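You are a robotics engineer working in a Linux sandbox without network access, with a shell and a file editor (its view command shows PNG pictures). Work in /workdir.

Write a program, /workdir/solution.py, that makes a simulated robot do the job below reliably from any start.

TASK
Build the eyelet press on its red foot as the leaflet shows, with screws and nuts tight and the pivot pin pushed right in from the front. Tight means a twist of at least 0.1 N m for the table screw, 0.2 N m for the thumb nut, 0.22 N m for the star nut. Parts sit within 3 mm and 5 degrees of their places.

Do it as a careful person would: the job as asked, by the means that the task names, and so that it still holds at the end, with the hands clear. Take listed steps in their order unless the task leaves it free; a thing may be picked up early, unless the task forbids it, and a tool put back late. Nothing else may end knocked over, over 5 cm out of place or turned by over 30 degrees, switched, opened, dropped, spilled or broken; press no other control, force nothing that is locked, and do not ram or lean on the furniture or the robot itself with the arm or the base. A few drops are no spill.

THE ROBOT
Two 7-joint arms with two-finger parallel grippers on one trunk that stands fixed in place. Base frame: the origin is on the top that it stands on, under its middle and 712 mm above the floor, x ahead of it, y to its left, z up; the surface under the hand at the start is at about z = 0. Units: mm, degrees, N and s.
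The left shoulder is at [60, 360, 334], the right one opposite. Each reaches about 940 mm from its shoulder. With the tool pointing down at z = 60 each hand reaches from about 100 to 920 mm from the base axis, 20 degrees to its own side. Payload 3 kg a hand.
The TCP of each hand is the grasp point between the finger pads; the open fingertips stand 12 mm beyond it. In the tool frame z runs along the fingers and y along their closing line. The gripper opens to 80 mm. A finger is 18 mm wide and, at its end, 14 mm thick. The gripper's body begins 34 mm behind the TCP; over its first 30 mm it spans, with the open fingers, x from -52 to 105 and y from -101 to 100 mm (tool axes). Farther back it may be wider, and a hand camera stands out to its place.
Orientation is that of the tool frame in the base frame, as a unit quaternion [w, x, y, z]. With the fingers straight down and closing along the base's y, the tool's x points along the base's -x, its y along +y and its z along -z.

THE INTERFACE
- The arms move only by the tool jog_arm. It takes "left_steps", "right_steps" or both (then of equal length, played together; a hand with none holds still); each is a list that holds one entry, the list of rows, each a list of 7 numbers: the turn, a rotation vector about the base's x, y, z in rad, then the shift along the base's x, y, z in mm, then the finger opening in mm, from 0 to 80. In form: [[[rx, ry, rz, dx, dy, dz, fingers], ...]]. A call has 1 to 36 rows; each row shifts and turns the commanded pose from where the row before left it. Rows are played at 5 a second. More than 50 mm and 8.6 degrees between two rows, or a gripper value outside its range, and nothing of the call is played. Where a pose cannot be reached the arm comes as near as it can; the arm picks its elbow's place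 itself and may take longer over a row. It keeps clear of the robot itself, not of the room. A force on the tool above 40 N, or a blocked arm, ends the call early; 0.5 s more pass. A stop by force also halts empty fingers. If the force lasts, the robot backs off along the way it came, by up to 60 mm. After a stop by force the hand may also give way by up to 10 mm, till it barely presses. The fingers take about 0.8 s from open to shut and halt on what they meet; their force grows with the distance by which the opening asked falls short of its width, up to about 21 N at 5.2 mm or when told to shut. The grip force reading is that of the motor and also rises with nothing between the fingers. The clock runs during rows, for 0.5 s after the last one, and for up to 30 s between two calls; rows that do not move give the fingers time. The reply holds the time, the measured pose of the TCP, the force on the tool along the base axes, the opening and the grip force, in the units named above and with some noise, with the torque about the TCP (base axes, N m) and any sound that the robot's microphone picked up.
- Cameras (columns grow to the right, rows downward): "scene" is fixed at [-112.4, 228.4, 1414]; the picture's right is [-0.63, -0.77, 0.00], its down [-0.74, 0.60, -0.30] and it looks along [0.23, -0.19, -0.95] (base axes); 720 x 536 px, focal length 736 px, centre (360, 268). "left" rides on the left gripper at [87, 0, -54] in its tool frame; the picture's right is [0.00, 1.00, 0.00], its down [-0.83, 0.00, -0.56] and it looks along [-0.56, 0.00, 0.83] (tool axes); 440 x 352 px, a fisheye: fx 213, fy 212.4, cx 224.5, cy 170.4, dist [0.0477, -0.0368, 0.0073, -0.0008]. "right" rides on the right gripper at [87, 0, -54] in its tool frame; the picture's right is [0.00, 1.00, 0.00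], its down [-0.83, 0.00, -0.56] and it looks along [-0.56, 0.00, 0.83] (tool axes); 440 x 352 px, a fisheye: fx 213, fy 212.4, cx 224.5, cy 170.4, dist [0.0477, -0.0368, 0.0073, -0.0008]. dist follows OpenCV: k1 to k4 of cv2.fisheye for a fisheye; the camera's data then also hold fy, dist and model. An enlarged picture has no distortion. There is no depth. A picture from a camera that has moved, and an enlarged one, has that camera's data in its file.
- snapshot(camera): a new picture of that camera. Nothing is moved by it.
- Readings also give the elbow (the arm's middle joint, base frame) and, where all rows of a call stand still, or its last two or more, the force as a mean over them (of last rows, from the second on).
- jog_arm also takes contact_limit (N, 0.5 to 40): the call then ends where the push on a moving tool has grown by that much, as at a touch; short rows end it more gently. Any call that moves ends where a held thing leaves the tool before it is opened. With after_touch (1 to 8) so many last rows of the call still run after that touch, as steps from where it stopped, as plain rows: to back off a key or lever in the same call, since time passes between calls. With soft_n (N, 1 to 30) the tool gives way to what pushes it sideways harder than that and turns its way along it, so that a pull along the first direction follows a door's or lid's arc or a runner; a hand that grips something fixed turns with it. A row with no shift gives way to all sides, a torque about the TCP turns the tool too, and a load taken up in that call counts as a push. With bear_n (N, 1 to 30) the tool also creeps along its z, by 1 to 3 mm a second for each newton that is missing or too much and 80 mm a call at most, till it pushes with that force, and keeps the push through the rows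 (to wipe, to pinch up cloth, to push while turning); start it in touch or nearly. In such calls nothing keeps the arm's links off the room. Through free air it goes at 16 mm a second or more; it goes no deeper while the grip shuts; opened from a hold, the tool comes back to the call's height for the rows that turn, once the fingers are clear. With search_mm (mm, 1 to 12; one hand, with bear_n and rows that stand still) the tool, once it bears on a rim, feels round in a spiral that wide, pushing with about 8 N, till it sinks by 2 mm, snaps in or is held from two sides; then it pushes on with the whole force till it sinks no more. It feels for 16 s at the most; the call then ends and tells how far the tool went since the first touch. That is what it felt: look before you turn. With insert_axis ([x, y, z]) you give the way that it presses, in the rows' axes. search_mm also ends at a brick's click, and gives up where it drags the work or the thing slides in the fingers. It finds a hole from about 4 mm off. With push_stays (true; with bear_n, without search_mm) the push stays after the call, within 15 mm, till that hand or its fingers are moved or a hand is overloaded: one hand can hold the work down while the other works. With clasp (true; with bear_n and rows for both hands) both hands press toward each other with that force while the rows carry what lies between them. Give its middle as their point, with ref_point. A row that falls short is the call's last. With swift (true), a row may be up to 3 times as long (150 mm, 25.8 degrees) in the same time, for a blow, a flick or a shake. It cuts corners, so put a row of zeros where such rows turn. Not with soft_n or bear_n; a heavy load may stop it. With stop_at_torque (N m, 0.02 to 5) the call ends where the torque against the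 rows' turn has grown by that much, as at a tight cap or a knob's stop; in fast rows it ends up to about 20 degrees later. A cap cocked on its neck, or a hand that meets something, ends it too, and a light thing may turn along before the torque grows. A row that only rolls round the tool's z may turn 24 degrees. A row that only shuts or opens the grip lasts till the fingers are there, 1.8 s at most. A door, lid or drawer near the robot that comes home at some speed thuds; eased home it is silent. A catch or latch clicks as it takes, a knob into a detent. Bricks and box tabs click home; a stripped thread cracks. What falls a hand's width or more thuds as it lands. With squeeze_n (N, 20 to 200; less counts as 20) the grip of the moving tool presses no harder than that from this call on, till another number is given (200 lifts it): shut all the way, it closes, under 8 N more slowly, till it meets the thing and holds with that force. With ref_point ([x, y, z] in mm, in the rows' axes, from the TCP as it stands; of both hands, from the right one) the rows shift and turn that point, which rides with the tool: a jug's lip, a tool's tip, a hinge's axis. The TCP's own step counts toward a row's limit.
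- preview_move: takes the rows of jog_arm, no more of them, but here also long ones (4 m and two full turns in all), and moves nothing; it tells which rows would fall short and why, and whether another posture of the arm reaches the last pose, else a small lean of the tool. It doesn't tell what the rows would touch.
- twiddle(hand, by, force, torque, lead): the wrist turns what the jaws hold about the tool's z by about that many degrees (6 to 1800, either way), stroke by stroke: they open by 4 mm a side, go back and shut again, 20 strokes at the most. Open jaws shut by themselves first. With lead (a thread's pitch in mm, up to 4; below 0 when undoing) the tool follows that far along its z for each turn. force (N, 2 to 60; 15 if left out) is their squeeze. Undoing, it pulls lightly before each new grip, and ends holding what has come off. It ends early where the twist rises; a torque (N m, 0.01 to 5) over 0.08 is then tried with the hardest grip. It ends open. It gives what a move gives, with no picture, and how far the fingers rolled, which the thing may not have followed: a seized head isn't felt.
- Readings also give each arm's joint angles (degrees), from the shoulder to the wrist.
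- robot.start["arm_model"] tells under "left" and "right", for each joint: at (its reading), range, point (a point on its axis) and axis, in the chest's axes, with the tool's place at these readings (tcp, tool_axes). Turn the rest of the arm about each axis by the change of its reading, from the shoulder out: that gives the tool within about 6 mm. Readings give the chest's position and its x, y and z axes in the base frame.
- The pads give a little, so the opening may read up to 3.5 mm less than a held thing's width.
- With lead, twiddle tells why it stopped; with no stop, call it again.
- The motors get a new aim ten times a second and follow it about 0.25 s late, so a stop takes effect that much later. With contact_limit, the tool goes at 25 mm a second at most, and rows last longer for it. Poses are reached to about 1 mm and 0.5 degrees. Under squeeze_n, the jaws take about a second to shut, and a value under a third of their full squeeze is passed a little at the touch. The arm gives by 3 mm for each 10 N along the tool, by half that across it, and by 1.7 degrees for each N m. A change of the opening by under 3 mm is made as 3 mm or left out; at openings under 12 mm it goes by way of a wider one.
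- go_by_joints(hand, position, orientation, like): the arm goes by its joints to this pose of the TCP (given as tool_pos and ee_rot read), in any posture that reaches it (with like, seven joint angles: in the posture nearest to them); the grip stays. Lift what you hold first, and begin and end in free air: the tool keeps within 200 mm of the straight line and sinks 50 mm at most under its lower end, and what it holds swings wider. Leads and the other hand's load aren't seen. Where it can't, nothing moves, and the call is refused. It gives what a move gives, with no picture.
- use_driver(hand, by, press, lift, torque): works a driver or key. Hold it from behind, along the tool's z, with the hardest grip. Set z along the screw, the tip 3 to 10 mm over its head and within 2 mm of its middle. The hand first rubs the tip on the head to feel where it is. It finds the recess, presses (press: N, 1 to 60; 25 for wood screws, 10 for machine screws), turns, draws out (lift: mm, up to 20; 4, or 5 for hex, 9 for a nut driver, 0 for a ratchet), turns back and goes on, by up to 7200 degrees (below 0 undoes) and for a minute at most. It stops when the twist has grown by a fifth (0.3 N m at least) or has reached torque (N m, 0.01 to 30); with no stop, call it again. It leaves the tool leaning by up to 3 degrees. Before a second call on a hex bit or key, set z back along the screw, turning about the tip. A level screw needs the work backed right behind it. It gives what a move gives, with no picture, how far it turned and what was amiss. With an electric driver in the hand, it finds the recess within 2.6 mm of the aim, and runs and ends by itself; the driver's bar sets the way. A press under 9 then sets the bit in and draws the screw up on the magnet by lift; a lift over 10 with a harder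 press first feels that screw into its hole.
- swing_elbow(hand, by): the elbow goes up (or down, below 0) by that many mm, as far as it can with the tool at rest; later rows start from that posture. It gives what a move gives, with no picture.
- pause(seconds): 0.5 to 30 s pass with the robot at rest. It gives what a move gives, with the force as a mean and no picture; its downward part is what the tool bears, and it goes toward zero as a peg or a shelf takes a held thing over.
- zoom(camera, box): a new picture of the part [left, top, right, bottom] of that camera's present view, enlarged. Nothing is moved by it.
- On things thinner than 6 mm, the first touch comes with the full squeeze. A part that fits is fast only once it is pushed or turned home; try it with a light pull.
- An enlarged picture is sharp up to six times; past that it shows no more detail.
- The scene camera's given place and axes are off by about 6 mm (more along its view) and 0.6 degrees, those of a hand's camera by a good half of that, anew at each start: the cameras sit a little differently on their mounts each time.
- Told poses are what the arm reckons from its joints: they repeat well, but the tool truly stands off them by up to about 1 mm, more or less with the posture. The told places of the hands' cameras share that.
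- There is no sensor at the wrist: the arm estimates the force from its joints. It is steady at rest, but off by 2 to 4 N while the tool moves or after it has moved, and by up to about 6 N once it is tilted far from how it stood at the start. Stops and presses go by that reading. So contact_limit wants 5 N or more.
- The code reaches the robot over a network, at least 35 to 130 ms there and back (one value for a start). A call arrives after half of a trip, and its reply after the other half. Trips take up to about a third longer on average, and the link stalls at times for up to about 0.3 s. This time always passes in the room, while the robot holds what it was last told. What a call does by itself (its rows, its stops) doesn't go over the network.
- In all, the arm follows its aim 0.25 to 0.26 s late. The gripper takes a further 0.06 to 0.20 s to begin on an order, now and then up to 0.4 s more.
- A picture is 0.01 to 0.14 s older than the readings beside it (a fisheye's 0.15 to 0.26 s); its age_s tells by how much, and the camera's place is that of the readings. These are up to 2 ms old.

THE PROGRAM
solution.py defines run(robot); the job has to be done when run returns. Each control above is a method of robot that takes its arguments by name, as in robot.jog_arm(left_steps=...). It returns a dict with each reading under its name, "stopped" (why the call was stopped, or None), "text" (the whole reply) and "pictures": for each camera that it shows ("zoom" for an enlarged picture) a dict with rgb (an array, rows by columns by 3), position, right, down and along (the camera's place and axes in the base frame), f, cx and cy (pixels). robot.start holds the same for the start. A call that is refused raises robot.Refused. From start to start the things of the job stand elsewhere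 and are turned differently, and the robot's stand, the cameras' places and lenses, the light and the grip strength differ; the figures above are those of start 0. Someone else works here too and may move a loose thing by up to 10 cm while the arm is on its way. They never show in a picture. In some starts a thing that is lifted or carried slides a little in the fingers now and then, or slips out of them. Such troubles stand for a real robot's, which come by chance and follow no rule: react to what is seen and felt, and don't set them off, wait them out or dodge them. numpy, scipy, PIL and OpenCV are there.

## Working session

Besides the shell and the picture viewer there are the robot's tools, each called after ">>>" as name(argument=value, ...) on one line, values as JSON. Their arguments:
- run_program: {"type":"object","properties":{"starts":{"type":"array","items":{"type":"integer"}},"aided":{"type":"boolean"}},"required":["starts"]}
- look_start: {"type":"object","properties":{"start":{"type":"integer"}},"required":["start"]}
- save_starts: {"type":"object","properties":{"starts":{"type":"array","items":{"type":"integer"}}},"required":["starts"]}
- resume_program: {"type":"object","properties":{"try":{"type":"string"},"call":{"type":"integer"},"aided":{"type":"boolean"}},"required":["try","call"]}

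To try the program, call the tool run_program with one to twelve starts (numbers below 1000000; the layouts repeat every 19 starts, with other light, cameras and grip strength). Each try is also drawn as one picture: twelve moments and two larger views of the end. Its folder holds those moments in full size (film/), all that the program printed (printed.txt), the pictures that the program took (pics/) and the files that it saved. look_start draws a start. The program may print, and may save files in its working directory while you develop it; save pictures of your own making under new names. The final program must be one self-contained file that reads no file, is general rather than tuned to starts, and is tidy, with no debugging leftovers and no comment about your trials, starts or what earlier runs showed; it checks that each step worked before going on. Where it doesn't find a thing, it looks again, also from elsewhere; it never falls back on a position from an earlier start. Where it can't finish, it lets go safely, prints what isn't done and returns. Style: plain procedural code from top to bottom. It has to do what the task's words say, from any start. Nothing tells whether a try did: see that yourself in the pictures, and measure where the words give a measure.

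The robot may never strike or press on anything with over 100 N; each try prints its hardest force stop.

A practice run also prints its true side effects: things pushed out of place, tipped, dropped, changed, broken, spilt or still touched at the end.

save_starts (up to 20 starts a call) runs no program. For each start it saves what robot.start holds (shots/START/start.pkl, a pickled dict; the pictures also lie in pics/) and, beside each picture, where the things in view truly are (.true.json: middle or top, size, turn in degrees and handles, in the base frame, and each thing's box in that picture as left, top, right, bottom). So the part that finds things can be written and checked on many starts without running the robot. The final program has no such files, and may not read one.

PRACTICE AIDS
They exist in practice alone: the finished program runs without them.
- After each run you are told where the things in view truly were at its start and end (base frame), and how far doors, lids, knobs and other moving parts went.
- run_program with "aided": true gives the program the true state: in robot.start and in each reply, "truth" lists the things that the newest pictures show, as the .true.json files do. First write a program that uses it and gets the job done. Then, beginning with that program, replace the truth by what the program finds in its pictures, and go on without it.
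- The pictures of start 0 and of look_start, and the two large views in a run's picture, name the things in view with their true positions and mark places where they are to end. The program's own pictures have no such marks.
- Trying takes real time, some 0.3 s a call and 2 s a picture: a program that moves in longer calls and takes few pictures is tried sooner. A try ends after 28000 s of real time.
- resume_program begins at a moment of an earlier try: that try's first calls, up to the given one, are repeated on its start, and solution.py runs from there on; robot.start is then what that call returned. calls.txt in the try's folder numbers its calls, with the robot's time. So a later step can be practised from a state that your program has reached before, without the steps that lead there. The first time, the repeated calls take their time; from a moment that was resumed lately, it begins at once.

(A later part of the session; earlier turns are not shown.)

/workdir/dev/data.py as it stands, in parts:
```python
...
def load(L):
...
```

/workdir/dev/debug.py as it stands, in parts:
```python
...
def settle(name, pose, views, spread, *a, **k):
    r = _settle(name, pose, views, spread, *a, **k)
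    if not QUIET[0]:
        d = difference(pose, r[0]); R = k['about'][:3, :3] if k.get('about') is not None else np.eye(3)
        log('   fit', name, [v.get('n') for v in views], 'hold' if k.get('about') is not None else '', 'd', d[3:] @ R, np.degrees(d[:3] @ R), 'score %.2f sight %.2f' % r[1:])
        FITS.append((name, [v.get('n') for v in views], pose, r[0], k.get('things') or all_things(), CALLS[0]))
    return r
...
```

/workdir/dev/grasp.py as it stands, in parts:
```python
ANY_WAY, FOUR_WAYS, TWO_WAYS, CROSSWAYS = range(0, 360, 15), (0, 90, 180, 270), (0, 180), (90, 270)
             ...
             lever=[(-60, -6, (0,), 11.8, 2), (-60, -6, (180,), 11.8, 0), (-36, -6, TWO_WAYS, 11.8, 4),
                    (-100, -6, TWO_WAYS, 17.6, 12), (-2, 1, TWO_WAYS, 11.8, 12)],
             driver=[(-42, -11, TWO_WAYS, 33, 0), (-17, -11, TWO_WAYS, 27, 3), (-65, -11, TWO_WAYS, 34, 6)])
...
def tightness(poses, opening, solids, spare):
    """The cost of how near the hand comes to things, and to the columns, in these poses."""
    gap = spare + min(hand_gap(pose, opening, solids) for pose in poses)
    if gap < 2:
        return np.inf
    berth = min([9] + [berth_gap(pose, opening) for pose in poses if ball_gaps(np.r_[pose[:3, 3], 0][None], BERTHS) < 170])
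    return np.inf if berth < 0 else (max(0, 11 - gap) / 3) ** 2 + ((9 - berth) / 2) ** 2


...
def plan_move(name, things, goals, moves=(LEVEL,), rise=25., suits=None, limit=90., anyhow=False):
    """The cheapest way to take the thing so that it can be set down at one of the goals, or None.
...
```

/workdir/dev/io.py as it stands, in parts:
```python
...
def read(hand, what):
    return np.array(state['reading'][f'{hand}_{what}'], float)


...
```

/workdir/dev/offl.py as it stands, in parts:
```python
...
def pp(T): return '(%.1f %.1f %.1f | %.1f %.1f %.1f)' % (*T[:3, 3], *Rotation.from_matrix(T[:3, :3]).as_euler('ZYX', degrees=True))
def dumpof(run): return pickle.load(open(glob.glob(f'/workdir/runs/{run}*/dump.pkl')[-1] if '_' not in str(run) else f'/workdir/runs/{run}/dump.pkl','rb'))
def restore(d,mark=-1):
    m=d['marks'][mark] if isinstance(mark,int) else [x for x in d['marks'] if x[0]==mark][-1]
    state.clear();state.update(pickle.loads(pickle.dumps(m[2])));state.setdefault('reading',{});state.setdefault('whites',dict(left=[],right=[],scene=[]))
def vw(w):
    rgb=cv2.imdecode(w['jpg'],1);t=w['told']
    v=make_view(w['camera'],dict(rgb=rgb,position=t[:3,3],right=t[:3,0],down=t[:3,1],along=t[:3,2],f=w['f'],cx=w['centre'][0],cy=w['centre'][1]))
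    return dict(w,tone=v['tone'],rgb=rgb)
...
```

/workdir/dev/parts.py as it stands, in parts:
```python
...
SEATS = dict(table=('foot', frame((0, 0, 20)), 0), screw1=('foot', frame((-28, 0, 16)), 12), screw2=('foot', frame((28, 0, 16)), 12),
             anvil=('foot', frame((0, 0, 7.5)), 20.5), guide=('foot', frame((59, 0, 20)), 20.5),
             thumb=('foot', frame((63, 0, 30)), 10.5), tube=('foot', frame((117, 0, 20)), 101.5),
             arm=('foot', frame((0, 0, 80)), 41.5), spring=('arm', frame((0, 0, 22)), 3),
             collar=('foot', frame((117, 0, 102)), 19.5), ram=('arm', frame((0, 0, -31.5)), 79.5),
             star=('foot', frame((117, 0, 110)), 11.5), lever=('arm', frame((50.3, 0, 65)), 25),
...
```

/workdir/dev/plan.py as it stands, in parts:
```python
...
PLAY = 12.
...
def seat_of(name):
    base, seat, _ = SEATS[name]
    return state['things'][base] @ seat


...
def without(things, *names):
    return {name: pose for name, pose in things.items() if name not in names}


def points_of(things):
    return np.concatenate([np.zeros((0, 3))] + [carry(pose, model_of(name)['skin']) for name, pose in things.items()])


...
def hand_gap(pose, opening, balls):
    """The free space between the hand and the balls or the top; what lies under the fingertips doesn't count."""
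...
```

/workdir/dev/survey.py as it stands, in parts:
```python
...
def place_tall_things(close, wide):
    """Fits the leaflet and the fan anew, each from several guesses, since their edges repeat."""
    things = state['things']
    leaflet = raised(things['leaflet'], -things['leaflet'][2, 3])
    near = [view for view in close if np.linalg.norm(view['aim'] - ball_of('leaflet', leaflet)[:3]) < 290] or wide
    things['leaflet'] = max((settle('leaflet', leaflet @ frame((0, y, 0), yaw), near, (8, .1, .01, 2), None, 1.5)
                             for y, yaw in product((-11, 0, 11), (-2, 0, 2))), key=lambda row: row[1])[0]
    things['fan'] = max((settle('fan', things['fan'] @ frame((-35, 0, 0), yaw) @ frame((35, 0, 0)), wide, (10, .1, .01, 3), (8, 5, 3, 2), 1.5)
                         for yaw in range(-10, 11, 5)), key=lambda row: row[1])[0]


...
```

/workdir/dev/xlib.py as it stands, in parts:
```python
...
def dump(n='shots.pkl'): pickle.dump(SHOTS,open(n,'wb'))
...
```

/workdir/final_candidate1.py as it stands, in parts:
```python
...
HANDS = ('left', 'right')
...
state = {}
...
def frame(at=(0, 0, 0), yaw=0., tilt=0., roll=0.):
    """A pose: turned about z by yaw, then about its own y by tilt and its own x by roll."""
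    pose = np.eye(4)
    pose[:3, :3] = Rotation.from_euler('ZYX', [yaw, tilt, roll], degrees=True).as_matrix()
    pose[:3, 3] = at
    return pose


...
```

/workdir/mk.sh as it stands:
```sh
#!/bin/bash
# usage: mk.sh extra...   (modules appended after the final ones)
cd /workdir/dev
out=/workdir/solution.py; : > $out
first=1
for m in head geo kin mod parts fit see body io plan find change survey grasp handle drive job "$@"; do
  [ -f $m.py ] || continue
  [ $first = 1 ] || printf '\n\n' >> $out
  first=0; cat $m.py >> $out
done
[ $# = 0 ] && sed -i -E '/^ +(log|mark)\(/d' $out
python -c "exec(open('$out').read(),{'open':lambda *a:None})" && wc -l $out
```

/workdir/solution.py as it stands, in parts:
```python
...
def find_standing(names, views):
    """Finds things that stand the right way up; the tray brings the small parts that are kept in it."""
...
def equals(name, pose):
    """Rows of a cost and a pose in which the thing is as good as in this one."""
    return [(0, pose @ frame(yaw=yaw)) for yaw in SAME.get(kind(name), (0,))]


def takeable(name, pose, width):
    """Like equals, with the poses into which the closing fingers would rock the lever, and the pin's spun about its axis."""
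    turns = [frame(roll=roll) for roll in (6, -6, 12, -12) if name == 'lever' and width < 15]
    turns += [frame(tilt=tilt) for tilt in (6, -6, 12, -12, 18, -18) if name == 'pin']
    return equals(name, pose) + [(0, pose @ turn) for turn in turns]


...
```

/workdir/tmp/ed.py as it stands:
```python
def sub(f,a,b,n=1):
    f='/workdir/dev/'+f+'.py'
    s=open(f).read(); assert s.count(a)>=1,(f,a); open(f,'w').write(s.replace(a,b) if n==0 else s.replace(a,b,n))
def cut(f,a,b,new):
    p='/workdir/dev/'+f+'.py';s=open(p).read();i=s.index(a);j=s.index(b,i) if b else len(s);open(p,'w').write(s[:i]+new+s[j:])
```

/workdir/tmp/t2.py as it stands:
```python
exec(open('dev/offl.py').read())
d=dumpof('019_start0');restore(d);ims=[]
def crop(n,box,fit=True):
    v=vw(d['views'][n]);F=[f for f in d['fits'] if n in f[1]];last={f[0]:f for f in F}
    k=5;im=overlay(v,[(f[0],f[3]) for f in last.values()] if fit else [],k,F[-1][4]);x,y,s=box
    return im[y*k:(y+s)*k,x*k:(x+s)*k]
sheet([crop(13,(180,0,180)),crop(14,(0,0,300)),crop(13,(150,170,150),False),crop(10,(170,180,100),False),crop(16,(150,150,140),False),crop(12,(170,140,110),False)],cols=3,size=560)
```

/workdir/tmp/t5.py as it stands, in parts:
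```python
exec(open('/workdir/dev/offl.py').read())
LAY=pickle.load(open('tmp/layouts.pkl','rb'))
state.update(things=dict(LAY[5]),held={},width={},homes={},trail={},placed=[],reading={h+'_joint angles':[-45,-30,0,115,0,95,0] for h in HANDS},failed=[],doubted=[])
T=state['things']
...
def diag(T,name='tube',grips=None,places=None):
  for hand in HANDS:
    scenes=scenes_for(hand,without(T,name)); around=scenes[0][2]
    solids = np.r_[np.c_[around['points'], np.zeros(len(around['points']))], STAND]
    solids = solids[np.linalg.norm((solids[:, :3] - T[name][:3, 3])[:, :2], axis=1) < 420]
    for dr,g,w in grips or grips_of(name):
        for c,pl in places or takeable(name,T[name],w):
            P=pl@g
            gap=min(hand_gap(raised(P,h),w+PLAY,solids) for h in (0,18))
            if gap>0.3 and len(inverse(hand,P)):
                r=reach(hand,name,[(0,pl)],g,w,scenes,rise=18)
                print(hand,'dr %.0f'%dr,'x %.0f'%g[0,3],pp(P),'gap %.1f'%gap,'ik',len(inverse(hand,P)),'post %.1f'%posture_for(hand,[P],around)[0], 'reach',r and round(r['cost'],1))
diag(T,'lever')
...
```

```bash
cd /workdir && cat > tmp/e1.py <<'E'
exec(open('/workdir/tmp/ed.py').read())
sub('survey',"""    things['leaflet'] = max((settle('leaflet', leaflet @ frame((0, y, 0), yaw), near, (8, .1, .01, 2), None, 1.5)
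                             for y, yaw in product((-11, 0, 11), (-2, 0, 2))), key=lambda row: row[1])[0]
""","""    leaflet = max((settle('leaflet', leaflet @ frame((0, y, 0), yaw), near, (8, .1, .01, 2), None, 1.5)
                   for y, yaw in product((-11, 0, 11), (-2, 0, 2))), key=lambda row: row[1])[0]
    # A hand's corners are rounder than its boxes, so the slanting sheet is noted a little farther back.
    things['leaflet'] = leaflet @ frame((4, 0, 0))
""")
sub('grasp',"""    gap = spare + min(hand_gap(pose, opening, solids) for pose in poses)
    if gap < 2:
        return np.inf
""","""    gap = min(hand_gap(pose, opening, solids) for pose in poses)
    if gap + spare < 2:
        return np.inf
""")
sub('grasp',"(max(0, 11 - gap) / 3) ** 2 + ((9 - berth) / 2) ** 2","(max(0, 11 - gap - spare) / 3) ** 2 + ((9 - berth) / 2) ** 2 + 20 * (gap <= 0)")
sub('grasp',"(-2, 1, TWO_WAYS, 11.8, 12)],","(-2, 1, TWO_WAYS, 11.8, 12), (-4, 4, TWO_WAYS, 11.8, 22)],")
import pickle,numpy as np
LAY=pickle.load(open('/workdir/tmp/layouts.pkl','rb'))
S=np.eye(4);S[0,3]=4
for L in range(19): LAY[L]['leaflet']=pickle.load(open(f'/workdir/tmp/lay_{L}.pkl','rb'))['leaflet']@S
pickle.dump(LAY,open('/workdir/tmp/layouts.pkl','wb'))
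E
python tmp/e1.py; cat > tmp/t6.py <<'E'
exec(open('/workdir/dev/offl.py').read())
LAY=pickle.load(open('tmp/layouts.pkl','rb'))
for a in sys.argv[1:]:
    L,n=a.split(':');L=int(L)
    state.update(things=dict(LAY[L]),held={},width={},homes={},trail={},placed=[],reading={h+'_joint angles':[-45,-30,0,115,0,95,0] for h in HANDS},failed=[],doubted=[])
    T=state['things'];t=time.time()
    for m in list(SEATS)[:min(7,list(SEATS).index(n))]: T[m]=seat_of(m)
    p=plan_move(n,T,[],limit=55)
    solids=np.c_[points_of(without(T,n)),np.zeros(len(points_of(without(T,n))))]
    print(a,p and (p['hand'],round(p['total']),'gap %.1f'%hand_gap(p['place']@p['grip'],p['width']+PLAY,solids)),'%.0fs'%(time.time()-t),flush=True)
E
time (echo 1:tube 1:arm 3:lever 4:arm 5:lever 7:anvil 10:arm 10:lever 11:anvil 12:lever 13:collar 14:arm 15:arm 16:anvil 17:guide 17:anvil 18:lever 18:arm | OMP_NUM_THREADS=1 OPENBLAS_NUM_THREADS=1 timeout 150 xargs -P 2 -n 3 python tmp/t6.py); cat dev/debug.py dev/t2.py dev/step.py
```

```text
4:arm ('right', 1, 'gap 15.0') 1s
1:tube ('left', 24, 'gap 6.5') 2s
1:arm ('right', 1, 'gap 15.0') 1s
3:lever ('left', 20, 'gap 7.6') 2s
10:arm ('right', 1, 'gap 15.0') 1s
10:lever ('right', 13, 'gap 14.4') 1s
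11:anvil ('right', 6, 'gap 15.0') 1s
5:lever ('right', 45, 'gap 2.1') 7s
7:anvil ('left', 1, 'gap 15.0') 0s
12:lever ('right', 6, 'gap 15.0') 1s
13:collar ('left', 2, 'gap 11.1') 0s
14:arm ('left', 2, 'gap 15.0') 0s
15:arm ('right', 1, 'gap 15.0') 1s
16:anvil ('left', 1, 'gap 15.0') 0s
17:anvil ('right', 6, 'gap 15.0') 1s
17:guide ('right', 26, 'gap 4.9') 3s
18:lever ('left', 30, 'gap 7.6') 4s
18:arm ('right', 1, 'gap 15.0') 1s


# ---- development only ----
import pickle, time, functools, traceback, warnings; warnings.simplefilter("ignore")
np.set_printoptions(precision=2, suppress=True, linewidth=170)
LOG = open('log.txt', 'w'); VIEWS = []; T0 = time.time(); CALLS = [0]
def log(*a): print('[%d %.0fs]' % (CALLS[0], state.get('reading', {}).get('clock', 0)), *a, file=LOG, flush=True)
def pp(T): return '(%.1f %.1f %.1f | %.1f %.1f %.1f)' % (*T[:3, 3], *Rotation.from_matrix(T[:3, :3]).as_euler('ZYX', degrees=True))
def short(a):
    if isinstance(a, np.ndarray): return pp(a) if a.shape == (4, 4) else str(a) if a.size < 9 else '<arr>'
    if isinstance(a, (list, tuple)): return '[' + ' '.join(short(x) for x in a) + ']' if len(a) < 9 else '<%d>' % len(a)
    if isinstance(a, dict) and 'grip' in a: return '<%s tilt %.0f cost %.0f %.0f wait %.0f at %s top %s>' % (a['hand'], np.degrees(np.arcsin(a['grip'][2, 0])), a['cost'], a.get('total', 0), a['wait'][0], pp(a['place'] @ a['grip'] @ FLIP), a['top'][:3, 3].round())
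    if isinstance(a, dict): return '<view>' if 'tone' in a else '{' + ' '.join(f'{k}={short(v)}' for k, v in a.items()) + '}' if len(a) < 9 and 'tree' not in a else '<dict>'
    return '%.2f' % a if isinstance(a, float) else str(a)
def traced(*names):
    for n in names:
        def wrap(f):
            @functools.wraps(f)
            def g(*a, **k):
                t = time.process_time()
                try: r = f(*a, **k)
                except Exception as e: log(f.__name__, *map(short, a), 'RAISED', repr(e)); raise
                log(f.__name__, *map(short, a), short(k) if k else '', '->', short(r), 'cpu %.1f' % (time.process_time() - t)); return r
            return g
        globals()[n] = wrap(globals()[n])
_ask, _make_view, _look = ask, make_view, look
def ask(control, **k):
    if state['reading'].get('clock', 0) > globals().get('CLOCK_CAP', 4700): raise SystemError('time cap')
    try: r = _ask(control, **k)
    except state['robot'].Refused as e: log('REFUSED', control, str(e)[:200], k.get('hand'), np.round(k.get('like', 0)), *[read(h, 'joint angles').round() for h in HANDS]); raise
    CALLS[0] += 1
    extra = [l for l in r['text'].split('\n') if l and not l.startswith(('left_', 'right_', 'chest', 'clock', 'stops so far', 'head pan', 'left joints allow', 'right joints allow', 'hardest press of base'))]
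    if control != 'zoom' and control != 'snapshot' and (extra or r.get('stopped')): log('  >', control, ' / '.join(extra)[:400])
    if 'leant' in ' '.join(extra) or 'robot' in ' '.join(extra) or 'at its end' in ' '.join(extra): log('JOINTS', 'left' if 'left_steps' in k else 'right', *[read(h, 'joint angles').tolist() for h in HANDS])
    return r
def make_view(camera, picture): return dict(_make_view(camera, picture), rgb=picture['rgb'])
def look(*a):
    v = _look(*a)
    if v:
        v['n'] = len(VIEWS); w = {k: x for k, x in v.items() if k not in ('tone', 'rgb')}
        VIEWS.append(dict(w, jpg=cv2.imencode('.webp', v['rgb'], [cv2.IMWRITE_WEBP_QUALITY, 97])[1], call=CALLS[0]))
    return v
def snapshot_state():
    s = {k: v for k, v in state.items() if k not in ('robot', 'reading', 'lens', 'rated', 'first map')}
    s['lens'] = {c: {k: v for k, v in l.items() if k != 'rgb'} | dict(shape=l['rgb'].shape) for c, l in state['lens'].items()}
    return pickle.loads(pickle.dumps(s))
MARKS = []
def mark(tag): MARKS.append((tag, CALLS[0], snapshot_state())); log('MARK', tag)
def finish():
    mark('end'); pickle.dump(dict(views=VIEWS, marks=MARKS, fits=FITS), open('dump.pkl', 'wb'))
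    log('real %.0f cpu %.0f' % (time.time() - T0, time.process_time()))

_settle = settle
QUIET = [0]
def settle(name, pose, views, spread, *a, **k):
    r = _settle(name, pose, views, spread, *a, **k)
    if not QUIET[0]:
        d = difference(pose, r[0]); R = k['about'][:3, :3] if k.get('about') is not None else np.eye(3)
        log('   fit', name, [v.get('n') for v in views], 'hold' if k.get('about') is not None else '', 'd', d[3:] @ R, np.degrees(d[:3] @ R), 'score %.2f sight %.2f' % r[1:])
        FITS.append((name, [v.get('n') for v in views], pose, r[0], k.get('things') or all_things(), CALLS[0]))
    return r
FITS = []
_candidates = candidates
def candidates(*a, **k):
    QUIET[0] += 1
    try: r = _candidates(*a, **k)
    finally: QUIET[0] -= 1
    for n in dict.fromkeys(x[1] for x in r):
        R = [x for x in r if x[1] == n]
        log('   found', n, pp(R[0][2]), ' '.join('%.2f' % x[0] for x in R))
    return r
def resume(robot, blob):
    import base64, zlib
    CALLS[0] = FIRST_CALL
    state.update(pickle.loads(zlib.decompress(base64.b64decode(blob))), robot=robot, reading=dict(robot.start))
    state.setdefault('doubted', []); state.setdefault('passed', dict(left=[], right=[])); state['first map'] = np.float32(state['first map'])
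    for l in state['lens'].values(): l['rgb'] = np.zeros(l['shape'], np.uint8)
_search = search
def search(name, views):
    mark('search ' + name)
    _search(name, views)
    log('RESULT', name, name in state['things'] and (pp(state['things'][name]), ball_of(name, state['things'][name])[:3]))
_examine = examine
def examine(name, place, hints):
    n = len(VIEWS); QUIET[0] += 1
    try: r = _examine(name, place, hints)
    finally: QUIET[0] -= 1
    r = sorted(r, key=first, reverse=True)
    log('EXAMINE', name, ball_of(name, place)[:3], 'views', n, len(VIEWS) - 1, *['%.2f %s' % (s, pp(p)) for s, p in r[:2]])
    if r: FITS.append((name, list(range(n, len(VIEWS))), place, r[0][1], all_things(), CALLS[0]))
    return r

_line_up = line_up
def line_up(hand, target, *a):
    n = CALLS[0]; _line_up(hand, target, *a)
    if CALLS[0] - n > 9: log('   line_up miss', difference(tool(hand), target) * [57, 57, 57, 1, 1, 1])
traced('set_screw_in', 'straighten', 'plan_push', 'push_aside', 'plan_move', 'take', 'bring', 'aim', 'push_home', 'set_down', 'make_room', 'hand_over', 'refresh')
_run, _begin = run, begin
def begin(robot):
    if 'BLOB' in globals(): resume(robot, BLOB)
    else: _begin(robot)
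    state['done'] |= set(range(len(STEPS))) - set(globals().get('ONLY', range(99)))
def run(robot):
    try:
        _run(robot); print('END', steps_left())
    except Exception: log(traceback.format_exc()); print('FAILED', traceback.format_exc()[-300:])
    finish()
ONLY = list(range(24))
real	0m17.016s
user	0m29.719s
sys	0m0.710s
```

```bash
cd /workdir && cat > tmp/e1.py <<'E'
exec(open('/workdir/tmp/ed.py').read())
sub('grasp',", (-4, 4, TWO_WAYS, 11.8, 22)],","],")
sub('grasp','''    """Like equals, with the poses into which the closing fingers would rock the lever, and the pin's spun about its axis."""''','''    """Like equals, with the poses into which the closing fingers would rock or nudge the lever, and the pin's spun about its axis."""''')
sub('grasp',"""    return equals(name, pose) + [(0, pose @ turn) for turn in turns]
""","""    nudged = [(4, pose @ frame((0, y, 0))) for y in (3, -3) if name == 'lever']
    return equals(name, pose) + [(0, pose @ turn) for turn in turns] + nudged
""")
E
python tmp/e1.py; python tmp/t6.py 5:lever; cat > tmp/t7.py <<'E'
exec(open('/workdir/dev/offl.py').read())
d=dumpof('073_start133'); restore(d,0); V=d['views'][:72]
close=[vw(w) for w in V if abs(w['aim'][2])<.01 and w['aim'][1]<-300]
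state['reading']={h+'_joint angles':[-45,-30,0,115,0,95,0] for h in HANDS}
del state['things']['lever']
print(find_standing(['lever'],close),pp(state['things']['lever']))
E
python tmp/t7.py; ./mk.sh debug step t2 && sed -i 's/^ONLY = list(range(24))/ONLY = list(range(24)); CLOCK_CAP = 6000/' solution.py && tail -1 solution.py
```

```text
5:lever ('right', 23, 'gap 3.7') 6s
[] (358.4 -490.7 13.4 | 23.5 -2.0 -1.0)
2622 /workdir/solution.py
    finish()
```

```bash
cd /workdir && echo "CLOCK_CAP = 5500" >> solution.py && grep -n "CLOCK_CAP\|^ONLY" solution.py
```

```text
2538:    if state['reading'].get('clock', 0) > globals().get('CLOCK_CAP', 4700): raise SystemError('time cap')
2610:ONLY = list(range(24)); CLOCK_CAP = 6000
2623:CLOCK_CAP = 5500
```

>>> run_program(starts=[139,141,142,143,144,146])

```text
start 139: the program ran to its end; ended at 2394 s after 1552 calls; force stops 0; side effects: none; picture: runs/074_start139/film.png
truly, at the start (base frame, mm): press table middle [309.0, 84.0, 4.0], turned 77.0 degrees; eyelet anvil middle [410.0, -15.0, 17.0], turned -176.0 degrees; edge guide middle [198.0, 146.0, 9.0], turned 161.0 degrees; spacer tube middle [202.0, 237.0, 30.0], turned 58.0 degrees; press arm middle [407.0, 96.0, 39.0], turned -89.0 degrees; clamp collar middle [261.0, 303.0, 4.0], turned -40.0 degrees; return spring middle [101.0, 88.0, 13.0], turned 22.0 degrees; press ram middle [400.0, -409.0, 52.0], turned -98.0 degrees; press lever middle [362.0, -308.0, 20.0], turned -98.0 degrees; pivot pin middle [306.0, -393.0, 20.0], turned -98.0 degrees; table screw middle [421.0, -266.0, 19.0], turned -98.0 degrees; table screw middle [415.0, -308.0, 19.0], turned -98.0 degrees; thumb nut middle [209.0, -236.0, 8.0], turned -127.0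 degrees; star nut middle [105.0, -210.0, 8.0], turned -113.0 degrees; desk fan plug middle [685.0, 130.0, 160.0], turned -90.0 degrees; desk fan vanes middle [414.0, 344.0, 265.0], turned to 0.0 degrees (shut 0.0, open 180.0)
truly, at the end (base frame, mm): press table middle [334.0, -35.0, 24.0], turned 92.0 degrees; eyelet anvil middle [334.0, -35.0, 25.0], turned 154.0 degrees; edge guide middle [334.0, -93.0, 29.0], turned -90.0 degrees; spacer tube middle [334.0, -152.0, 50.0], turned 90.0 degrees; press arm middle [335.0, -94.0, 119.0], turned -91.0 degrees; clamp collar middle [333.0, -152.0, 106.0], turned 80.0 degrees; return spring middle [336.0, -35.0, 115.0], turned 50.0 degrees; press ram middle [336.0, -35.0, 94.0], turned -16.0 degrees; press lever middle [335.0, -26.0, 145.0], turned -90.0 degrees; pivot pin middle [334.0, -85.0, 145.0], turned -91.0 degrees; table screw middle [334.0, -7.0, 21.0], turned -119.0 degrees; table screw middle [334.0, -63.0, 21.0], turned 119.0 degrees; thumb nut middle [334.0, -98.0, 38.0], turned 123.0 degrees; star nut middle [334.0, -152.0, 118.0], turned 86.0 degrees; desk fan vanes middle [414.0, 344.0, 265.0], turned to 0.0 degrees (shut 0.0, open 180.0)
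truly, parts that move: desk fan vanes turns from 0 (shut) to 180 (open) degrees: 0 at the start, 0 to 0 on the way, 0 at the end; desk fan speed dial turns from 0 (shut) to 120 (open) degrees: 0 at the start, 0 to 0 on the way, 0 at the end
thumb nut: tightened with 0.51 N m
star nut: tightened with 0.55 N m
END []

start 141: the program ran to its end; ended at 2918 s after 1839 calls; force stops 0; side effects: none; picture: runs/074_start141/film.png
truly, at the start (base frame, mm): press table middle [310.0, 91.0, 4.0], turned -88.0 degrees; eyelet anvil middle [283.0, -328.0, 25.0], turned -100.0 degrees; edge guide middle [84.0, 234.0, 9.0], turned -166.0 degrees; spacer tube middle [120.0, 71.0, 30.0], turned 157.0 degrees; press arm middle [437.0, 140.0, 39.0], turned 179.0 degrees; clamp collar middle [152.0, 130.0, 4.0], turned 36.0 degrees; return spring middle [234.0, 88.0, 13.0], turned 89.0 degrees; press ram middle [410.0, -387.0, 52.0], turned -84.0 degrees; press lever middle [359.0, -507.0, 11.0], turned -6.0 degrees; pivot pin middle [314.0, -394.0, 20.0], turned -84.0 degrees; table screw middle [394.0, -243.0, 19.0], turned -84.0 degrees; table screw middle [399.0, -285.0, 19.0], turned -84.0 degrees; thumb nut middle [204.0, -245.0, 8.0], turned -73.0 degrees; star nut middle [114.0, -251.0, 8.0], turned 114.0 degrees; desk fan plug middle [685.0, 130.0, 160.0], turned -90.0 degrees; desk fan vanes middle [414.0, 344.0, 265.0], turned to 0.0 degrees (shut 0.0, open 180.0)
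truly, at the end (base frame, mm): press table middle [334.0, -35.0, 24.0], turned -90.0 degrees; eyelet anvil middle [334.0, -36.0, 25.0], turned -55.0 degrees; edge guide middle [334.0, -94.0, 29.0], turned -90.0 degrees; spacer tube middle [334.0, -152.0, 50.0], turned -180.0 degrees; press arm middle [334.0, -94.0, 119.0], turned -90.0 degrees; clamp collar middle [334.0, -153.0, 106.0], turned 36.0 degrees; return spring middle [334.0, -35.0, 115.0], turned 108.0 degrees; press ram middle [334.0, -36.0, 94.0], turned -26.0 degrees; press lever middle [335.0, -26.0, 145.0], turned -90.0 degrees; pivot pin middle [333.0, -85.0, 145.0], turned -90.0 degrees; table screw middle [334.0, -7.0, 21.0], turned 61.0 degrees; table screw middle [334.0, -63.0, 21.0], turned 12.0 degrees; thumb nut middle [334.0, -98.0, 38.0], turned -143.0 degrees; star nut middle [334.0, -152.0, 118.0], turned 64.0 degrees; desk fan vanes middle [414.0, 344.0, 265.0], turned to 0.0 degrees (shut 0.0, open 180.0)
truly, parts that move: desk fan vanes turns from 0 (shut) to 180 (open) degrees: 0 at the start, 0 to 0 on the way, 0 at the end; desk fan speed dial turns from 0 (shut) to 120 (open) degrees: 0 at the start, 0 to 0 on the way, 0 at the end
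screw1: the driver has left the fingers
thumb nut: tightened with 0.35 N m
spring: the right arm was stopped on its way
star nut: tightened with 0.55 N m
END []

start 142: the program ran to its end; ended at 2316 s after 1486 calls; force stops 0; side effects: none; picture: runs/074_start142/film.png
truly, at the start (base frame, mm): press table middle [288.0, 127.0, 4.0], turned 21.0 degrees; eyelet anvil middle [140.0, -246.0, 17.0], turned 98.0 degrees; edge guide middle [175.0, 153.0, 9.0], turned -6.0 degrees; spacer tube middle [177.0, 234.0, 30.0], turned 12.0 degrees; press arm middle [503.0, 208.0, 39.0], turned 7.0 degrees; clamp collar middle [269.0, 357.0, 4.0], turned 65.0 degrees; return spring middle [116.0, 155.0, 13.0], turned 40.0 degrees; press ram middle [413.0, -321.0, 52.0], turned -81.0 degrees; press lever middle [308.0, -458.0, 11.0], turned -1.0 degrees; pivot pin middle [318.0, -334.0, 20.0], turned -81.0 degrees; table screw middle [390.0, -178.0, 19.0], turned -81.0 degrees; table screw middle [397.0, -221.0, 19.0], turned -81.0 degrees; thumb nut middle [159.0, -183.0, 8.0], turned 108.0 degrees; star nut middle [181.0, -307.0, 8.0], turned -74.0 degrees; leaflet middle [573.0, -158.0, 133.0], turned -93.0 degrees; desk fan plug middle [685.0, 180.0, 160.0], turned -90.0 degrees
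truly, at the end (base frame, mm): press table middle [334.0, 15.0, 24.0], turned 90.0 degrees; eyelet anvil middle [334.0, 15.0, 25.0], turned 8.0 degrees; edge guide middle [335.0, -43.0, 29.0], turned -90.0 degrees; spacer tube middle [334.0, -102.0, 50.0], turned 90.0 degrees; press arm middle [334.0, -44.0, 119.0], turned -90.0 degrees; clamp collar middle [334.0, -103.0, 106.0], turned 156.0 degrees; return spring middle [335.0, 14.0, 115.0], turned 114.0 degrees; press ram middle [335.0, 15.0, 94.0], turned 45.0 degrees; press lever middle [334.0, 25.0, 145.0], turned -90.0 degrees; pivot pin middle [334.0, -35.0, 145.0], turned -90.0 degrees; table screw middle [334.0, 43.0, 21.0], turned 55.0 degrees; table screw middle [334.0, -13.0, 21.0], turned -21.0 degrees; thumb nut middle [334.0, -48.0, 38.0], turned -63.0 degrees; star nut middle [334.0, -102.0, 118.0], turned -53.0 degrees; desk fan vanes middle [414.0, 394.0, 265.0], turned to 0.0 degrees (shut 0.0, open 180.0)
truly, parts that move: desk fan vanes turns from 0 (shut) to 180 (open) degrees: 0 at the start, 0 to 0 on the way, 0 at the end; desk fan speed dial turns from 0 (shut) to 120 (open) degrees: 0 at the start, 0 to 0 on the way, 0 at the end
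thumb nut: tightened with 0.55 N m
star nut: tightened with 0.55 N m
END []

start 143: the program ran to its end; ended at 2282 s after 1450 calls; force stops 1, the hardest at 40 N; side effects: none; picture: runs/074_start143/film.png
truly, at the start (base frame, mm): press table middle [274.0, 165.0, 4.0], turned -12.0 degrees; eyelet anvil middle [247.0, -388.0, 17.0], turned -93.0 degrees; edge guide middle [85.0, 208.0, 9.0], turned 176.0 degrees; spacer tube middle [520.0, 258.0, 30.0], turned -174.0 degrees; press arm middle [418.0, 187.0, 39.0], turned -88.0 degrees; clamp collar middle [227.0, 251.0, 4.0], turned 116.0 degrees; return spring middle [188.0, 167.0, 13.0], turned -95.0 degrees; press ram middle [391.0, -288.0, 52.0], turned -97.0 degrees; press lever middle [533.0, -342.0, 11.0], turned 172.0 degrees; pivot pin middle [296.0, -274.0, 20.0], turned -97.0 degrees; table screw middle [408.0, -144.0, 19.0], turned -97.0 degrees; table screw middle [403.0, -186.0, 19.0], turned -97.0 degrees; thumb nut middle [117.0, -54.0, 8.0], turned -81.0 degrees; star nut middle [203.0, -278.0, 8.0], turned -41.0 degrees; desk fan vanes middle [414.0, 444.0, 265.0], turned to 0.0 degrees (shut 0.0, open 180.0); leaflet middle [579.0, -64.0, 133.0], turned -87.0 degrees
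truly, at the end (base frame, mm): press table middle [334.0, 65.0, 24.0], turned 90.0 degrees; eyelet anvil middle [334.0, 65.0, 25.0], turned -153.0 degrees; edge guide middle [334.0, 6.0, 29.0], turned -90.0 degrees; spacer tube middle [334.0, -52.0, 50.0], turned -180.0 degrees; press arm middle [334.0, 6.0, 119.0], turned -90.0 degrees; clamp collar middle [334.0, -53.0, 106.0], turned 147.0 degrees; return spring middle [334.0, 64.0, 115.0], turned 70.0 degrees; press ram middle [335.0, 64.0, 94.0], turned -60.0 degrees; press lever middle [335.0, 74.0, 145.0], turned -90.0 degrees; pivot pin middle [333.0, 15.0, 145.0], turned -90.0 degrees; table screw middle [334.0, 93.0, 21.0], turned -59.0 degrees; table screw middle [334.0, 37.0, 21.0], turned 145.0 degrees; thumb nut middle [334.0, 2.0, 38.0], turned -66.0 degrees; star nut middle [334.0, -52.0, 118.0], turned 119.0 degrees; desk fan vanes middle [414.0, 444.0, 265.0], turned to 0.0 degrees (shut 0.0, open 180.0)
truly, parts that move: desk fan vanes turns from 0 (shut) to 180 (open) degrees: 0 at the start, 0 to 0 on the way, 0 at the end; desk fan speed dial turns from 0 (shut) to 120 (open) degrees: 0 at the start, 0 to 0 on the way, 0 at the end
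thumb: the thumb is not where it was
thumb nut: tightened with 0.55 N m
star nut: tightened with 0.55 N m
END []

start 144: the program ran to its end; ended at 2158 s after 1328 calls; force stops 0; side effects: none; picture: runs/074_start144/film.png
truly, at the start (base frame, mm): press table middle [287.0, 182.0, 4.0], turned -87.0 degrees; eyelet anvil middle [551.0, -283.0, 17.0], turned -38.0 degrees; edge guide middle [201.0, 175.0, 9.0], turned -29.0 degrees; spacer tube middle [256.0, 319.0, 30.0], turned -69.0 degrees; press arm middle [392.0, 213.0, 39.0], turned -85.0 degrees; clamp collar middle [241.0, 389.0, 4.0], turned 60.0 degrees; return spring middle [194.0, 249.0, 13.0], turned -69.0 degrees; press ram middle [400.0, -307.0, 52.0], turned -99.0 degrees; press lever middle [408.0, -407.0, 11.0], turned -32.0 degrees; pivot pin middle [306.0, -290.0, 20.0], turned -99.0 degrees; table screw middle [422.0, -163.0, 19.0], turned -99.0 degrees; table screw middle [415.0, -206.0, 19.0], turned -99.0 degrees; thumb nut middle [222.0, -148.0, 8.0], turned -99.0 degrees; star nut middle [226.0, -226.0, 8.0], turned -92.0 degrees; desk fan vanes middle [414.0, 443.0, 265.0], turned to 0.0 degrees (shut 0.0, open 180.0); desk fan middle [455.0, 451.0, 200.0], turned -80.0 degrees
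truly, at the end (base frame, mm): press table middle [334.0, 65.0, 24.0], turned 90.0 degrees; eyelet anvil middle [334.0, 65.0, 25.0], turned 111.0 degrees; edge guide middle [334.0, 6.0, 29.0], turned -90.0 degrees; spacer tube middle [334.0, -52.0, 50.0], turned 0.0 degrees; press arm middle [334.0, 6.0, 119.0], turned -90.0 degrees; clamp collar middle [333.0, -53.0, 106.0], turned 50.0 degrees; return spring middle [334.0, 64.0, 115.0], turned 51.0 degrees; press ram middle [334.0, 64.0, 94.0], turned -45.0 degrees; press lever middle [334.0, 74.0, 145.0], turned -90.0 degrees; pivot pin middle [333.0, 14.0, 145.0], turned -91.0 degrees; table screw middle [334.0, 93.0, 21.0], turned -125.0 degrees; table screw middle [334.0, 37.0, 21.0], turned 95.0 degrees; thumb nut middle [334.0, 2.0, 38.0], turned 89.0 degrees; star nut middle [334.0, -52.0, 118.0], turned 124.0 degrees; desk fan vanes middle [414.0, 443.0, 265.0], turned to 0.0 degrees (shut 0.0, open 180.0)
truly, parts that move: desk fan vanes turns from 0 (shut) to 180 (open) degrees: 0 at the start, 0 to 0 on the way, 0 at the end; desk fan speed dial turns from 0 (shut) to 120 (open) degrees: 0 at the start, 0 to 0 on the way, 0 at the end
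thumb nut: tightened with 0.49 N m
star nut: tightened with 0.55 N m
END []

start 146: the program ran to its end; ended at 3186 s after 2126 calls; force stops 0; side effects: none; picture: runs/074_start146/film.png
truly, at the start (base frame, mm): press table middle [275.0, 195.0, 4.0], turned 86.0 degrees; eyelet anvil middle [299.0, -301.0, 25.0], turned 172.0 degrees; edge guide middle [152.0, 68.0, 9.0], turned -148.0 degrees; spacer tube middle [269.0, 320.0, 30.0], turned 166.0 degrees; press arm middle [315.0, 82.0, 39.0], turned -21.0 degrees; clamp collar middle [455.0, 107.0, 4.0], turned -63.0 degrees; return spring middle [200.0, 274.0, 13.0], turned -36.0 degrees; press ram middle [419.0, -392.0, 52.0], turned -81.0 degrees; press lever middle [116.0, -65.0, 11.0], turned -95.0 degrees; pivot pin middle [324.0, -404.0, 20.0], turned -81.0 degrees; table screw middle [397.0, -248.0, 19.0], turned -81.0 degrees; table screw middle [404.0, -291.0, 19.0], turned -81.0 degrees; thumb nut middle [190.0, -249.0, 8.0], turned 88.0 degrees; star nut middle [214.0, -381.0, 8.0], turned -115.0 degrees; desk fan vanes middle [414.0, 344.0, 265.0], turned to 0.0 degrees (shut 0.0, open 180.0); desk fan middle [455.0, 351.0, 200.0], turned -80.0 degrees
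truly, at the end (base frame, mm): press table middle [335.0, -36.0, 24.0], turned -91.0 degrees; eyelet anvil middle [334.0, -35.0, 25.0], turned 112.0 degrees; edge guide middle [334.0, -94.0, 29.0], turned -90.0 degrees; spacer tube middle [334.0, -152.0, 50.0], turned -90.0 degrees; press arm middle [334.0, -94.0, 119.0], turned -90.0 degrees; clamp collar middle [334.0, -153.0, 106.0], turned -158.0 degrees; return spring middle [335.0, -35.0, 115.0], turned 61.0 degrees; press ram middle [335.0, -35.0, 94.0], turned -15.0 degrees; press lever middle [335.0, -26.0, 145.0], turned -90.0 degrees; pivot pin middle [334.0, -85.0, 145.0], turned -90.0 degrees; table screw middle [334.0, -7.0, 21.0], turned -109.0 degrees; table screw middle [334.0, -63.0, 21.0], turned -75.0 degrees; thumb nut middle [334.0, -98.0, 38.0], turned 6.0 degrees; star nut middle [334.0, -152.0, 118.0], turned 175.0 degrees; desk fan vanes middle [414.0, 344.0, 265.0], turned to 0.0 degrees (shut 0.0, open 180.0)
truly, parts that move: desk fan vanes turns from 0 (shut) to 180 (open) degrees: 0 at the start, 0 to 0 on the way, 0 at the end; desk fan speed dial turns from 0 (shut) to 120 (open) degrees: 0 at the start, 0 to 0 on the way, 0 at the end
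screw1: the left hand was stopped: stopped in row 23 (left hand): the held thing left the tool; the commanded pose is now the measured one
screw1: the hand met something while lining up
screw1: the screw1 did not stay where it was put
thumb nut: tightened with 0.47 N m
collar: the left hand was stopped: stopped in row 6 (left hand): the held thing left the tool; the commanded pose is now the measured one
spring: the spring is not in its seat
star nut: tightened with 0.55 N m
END []
```

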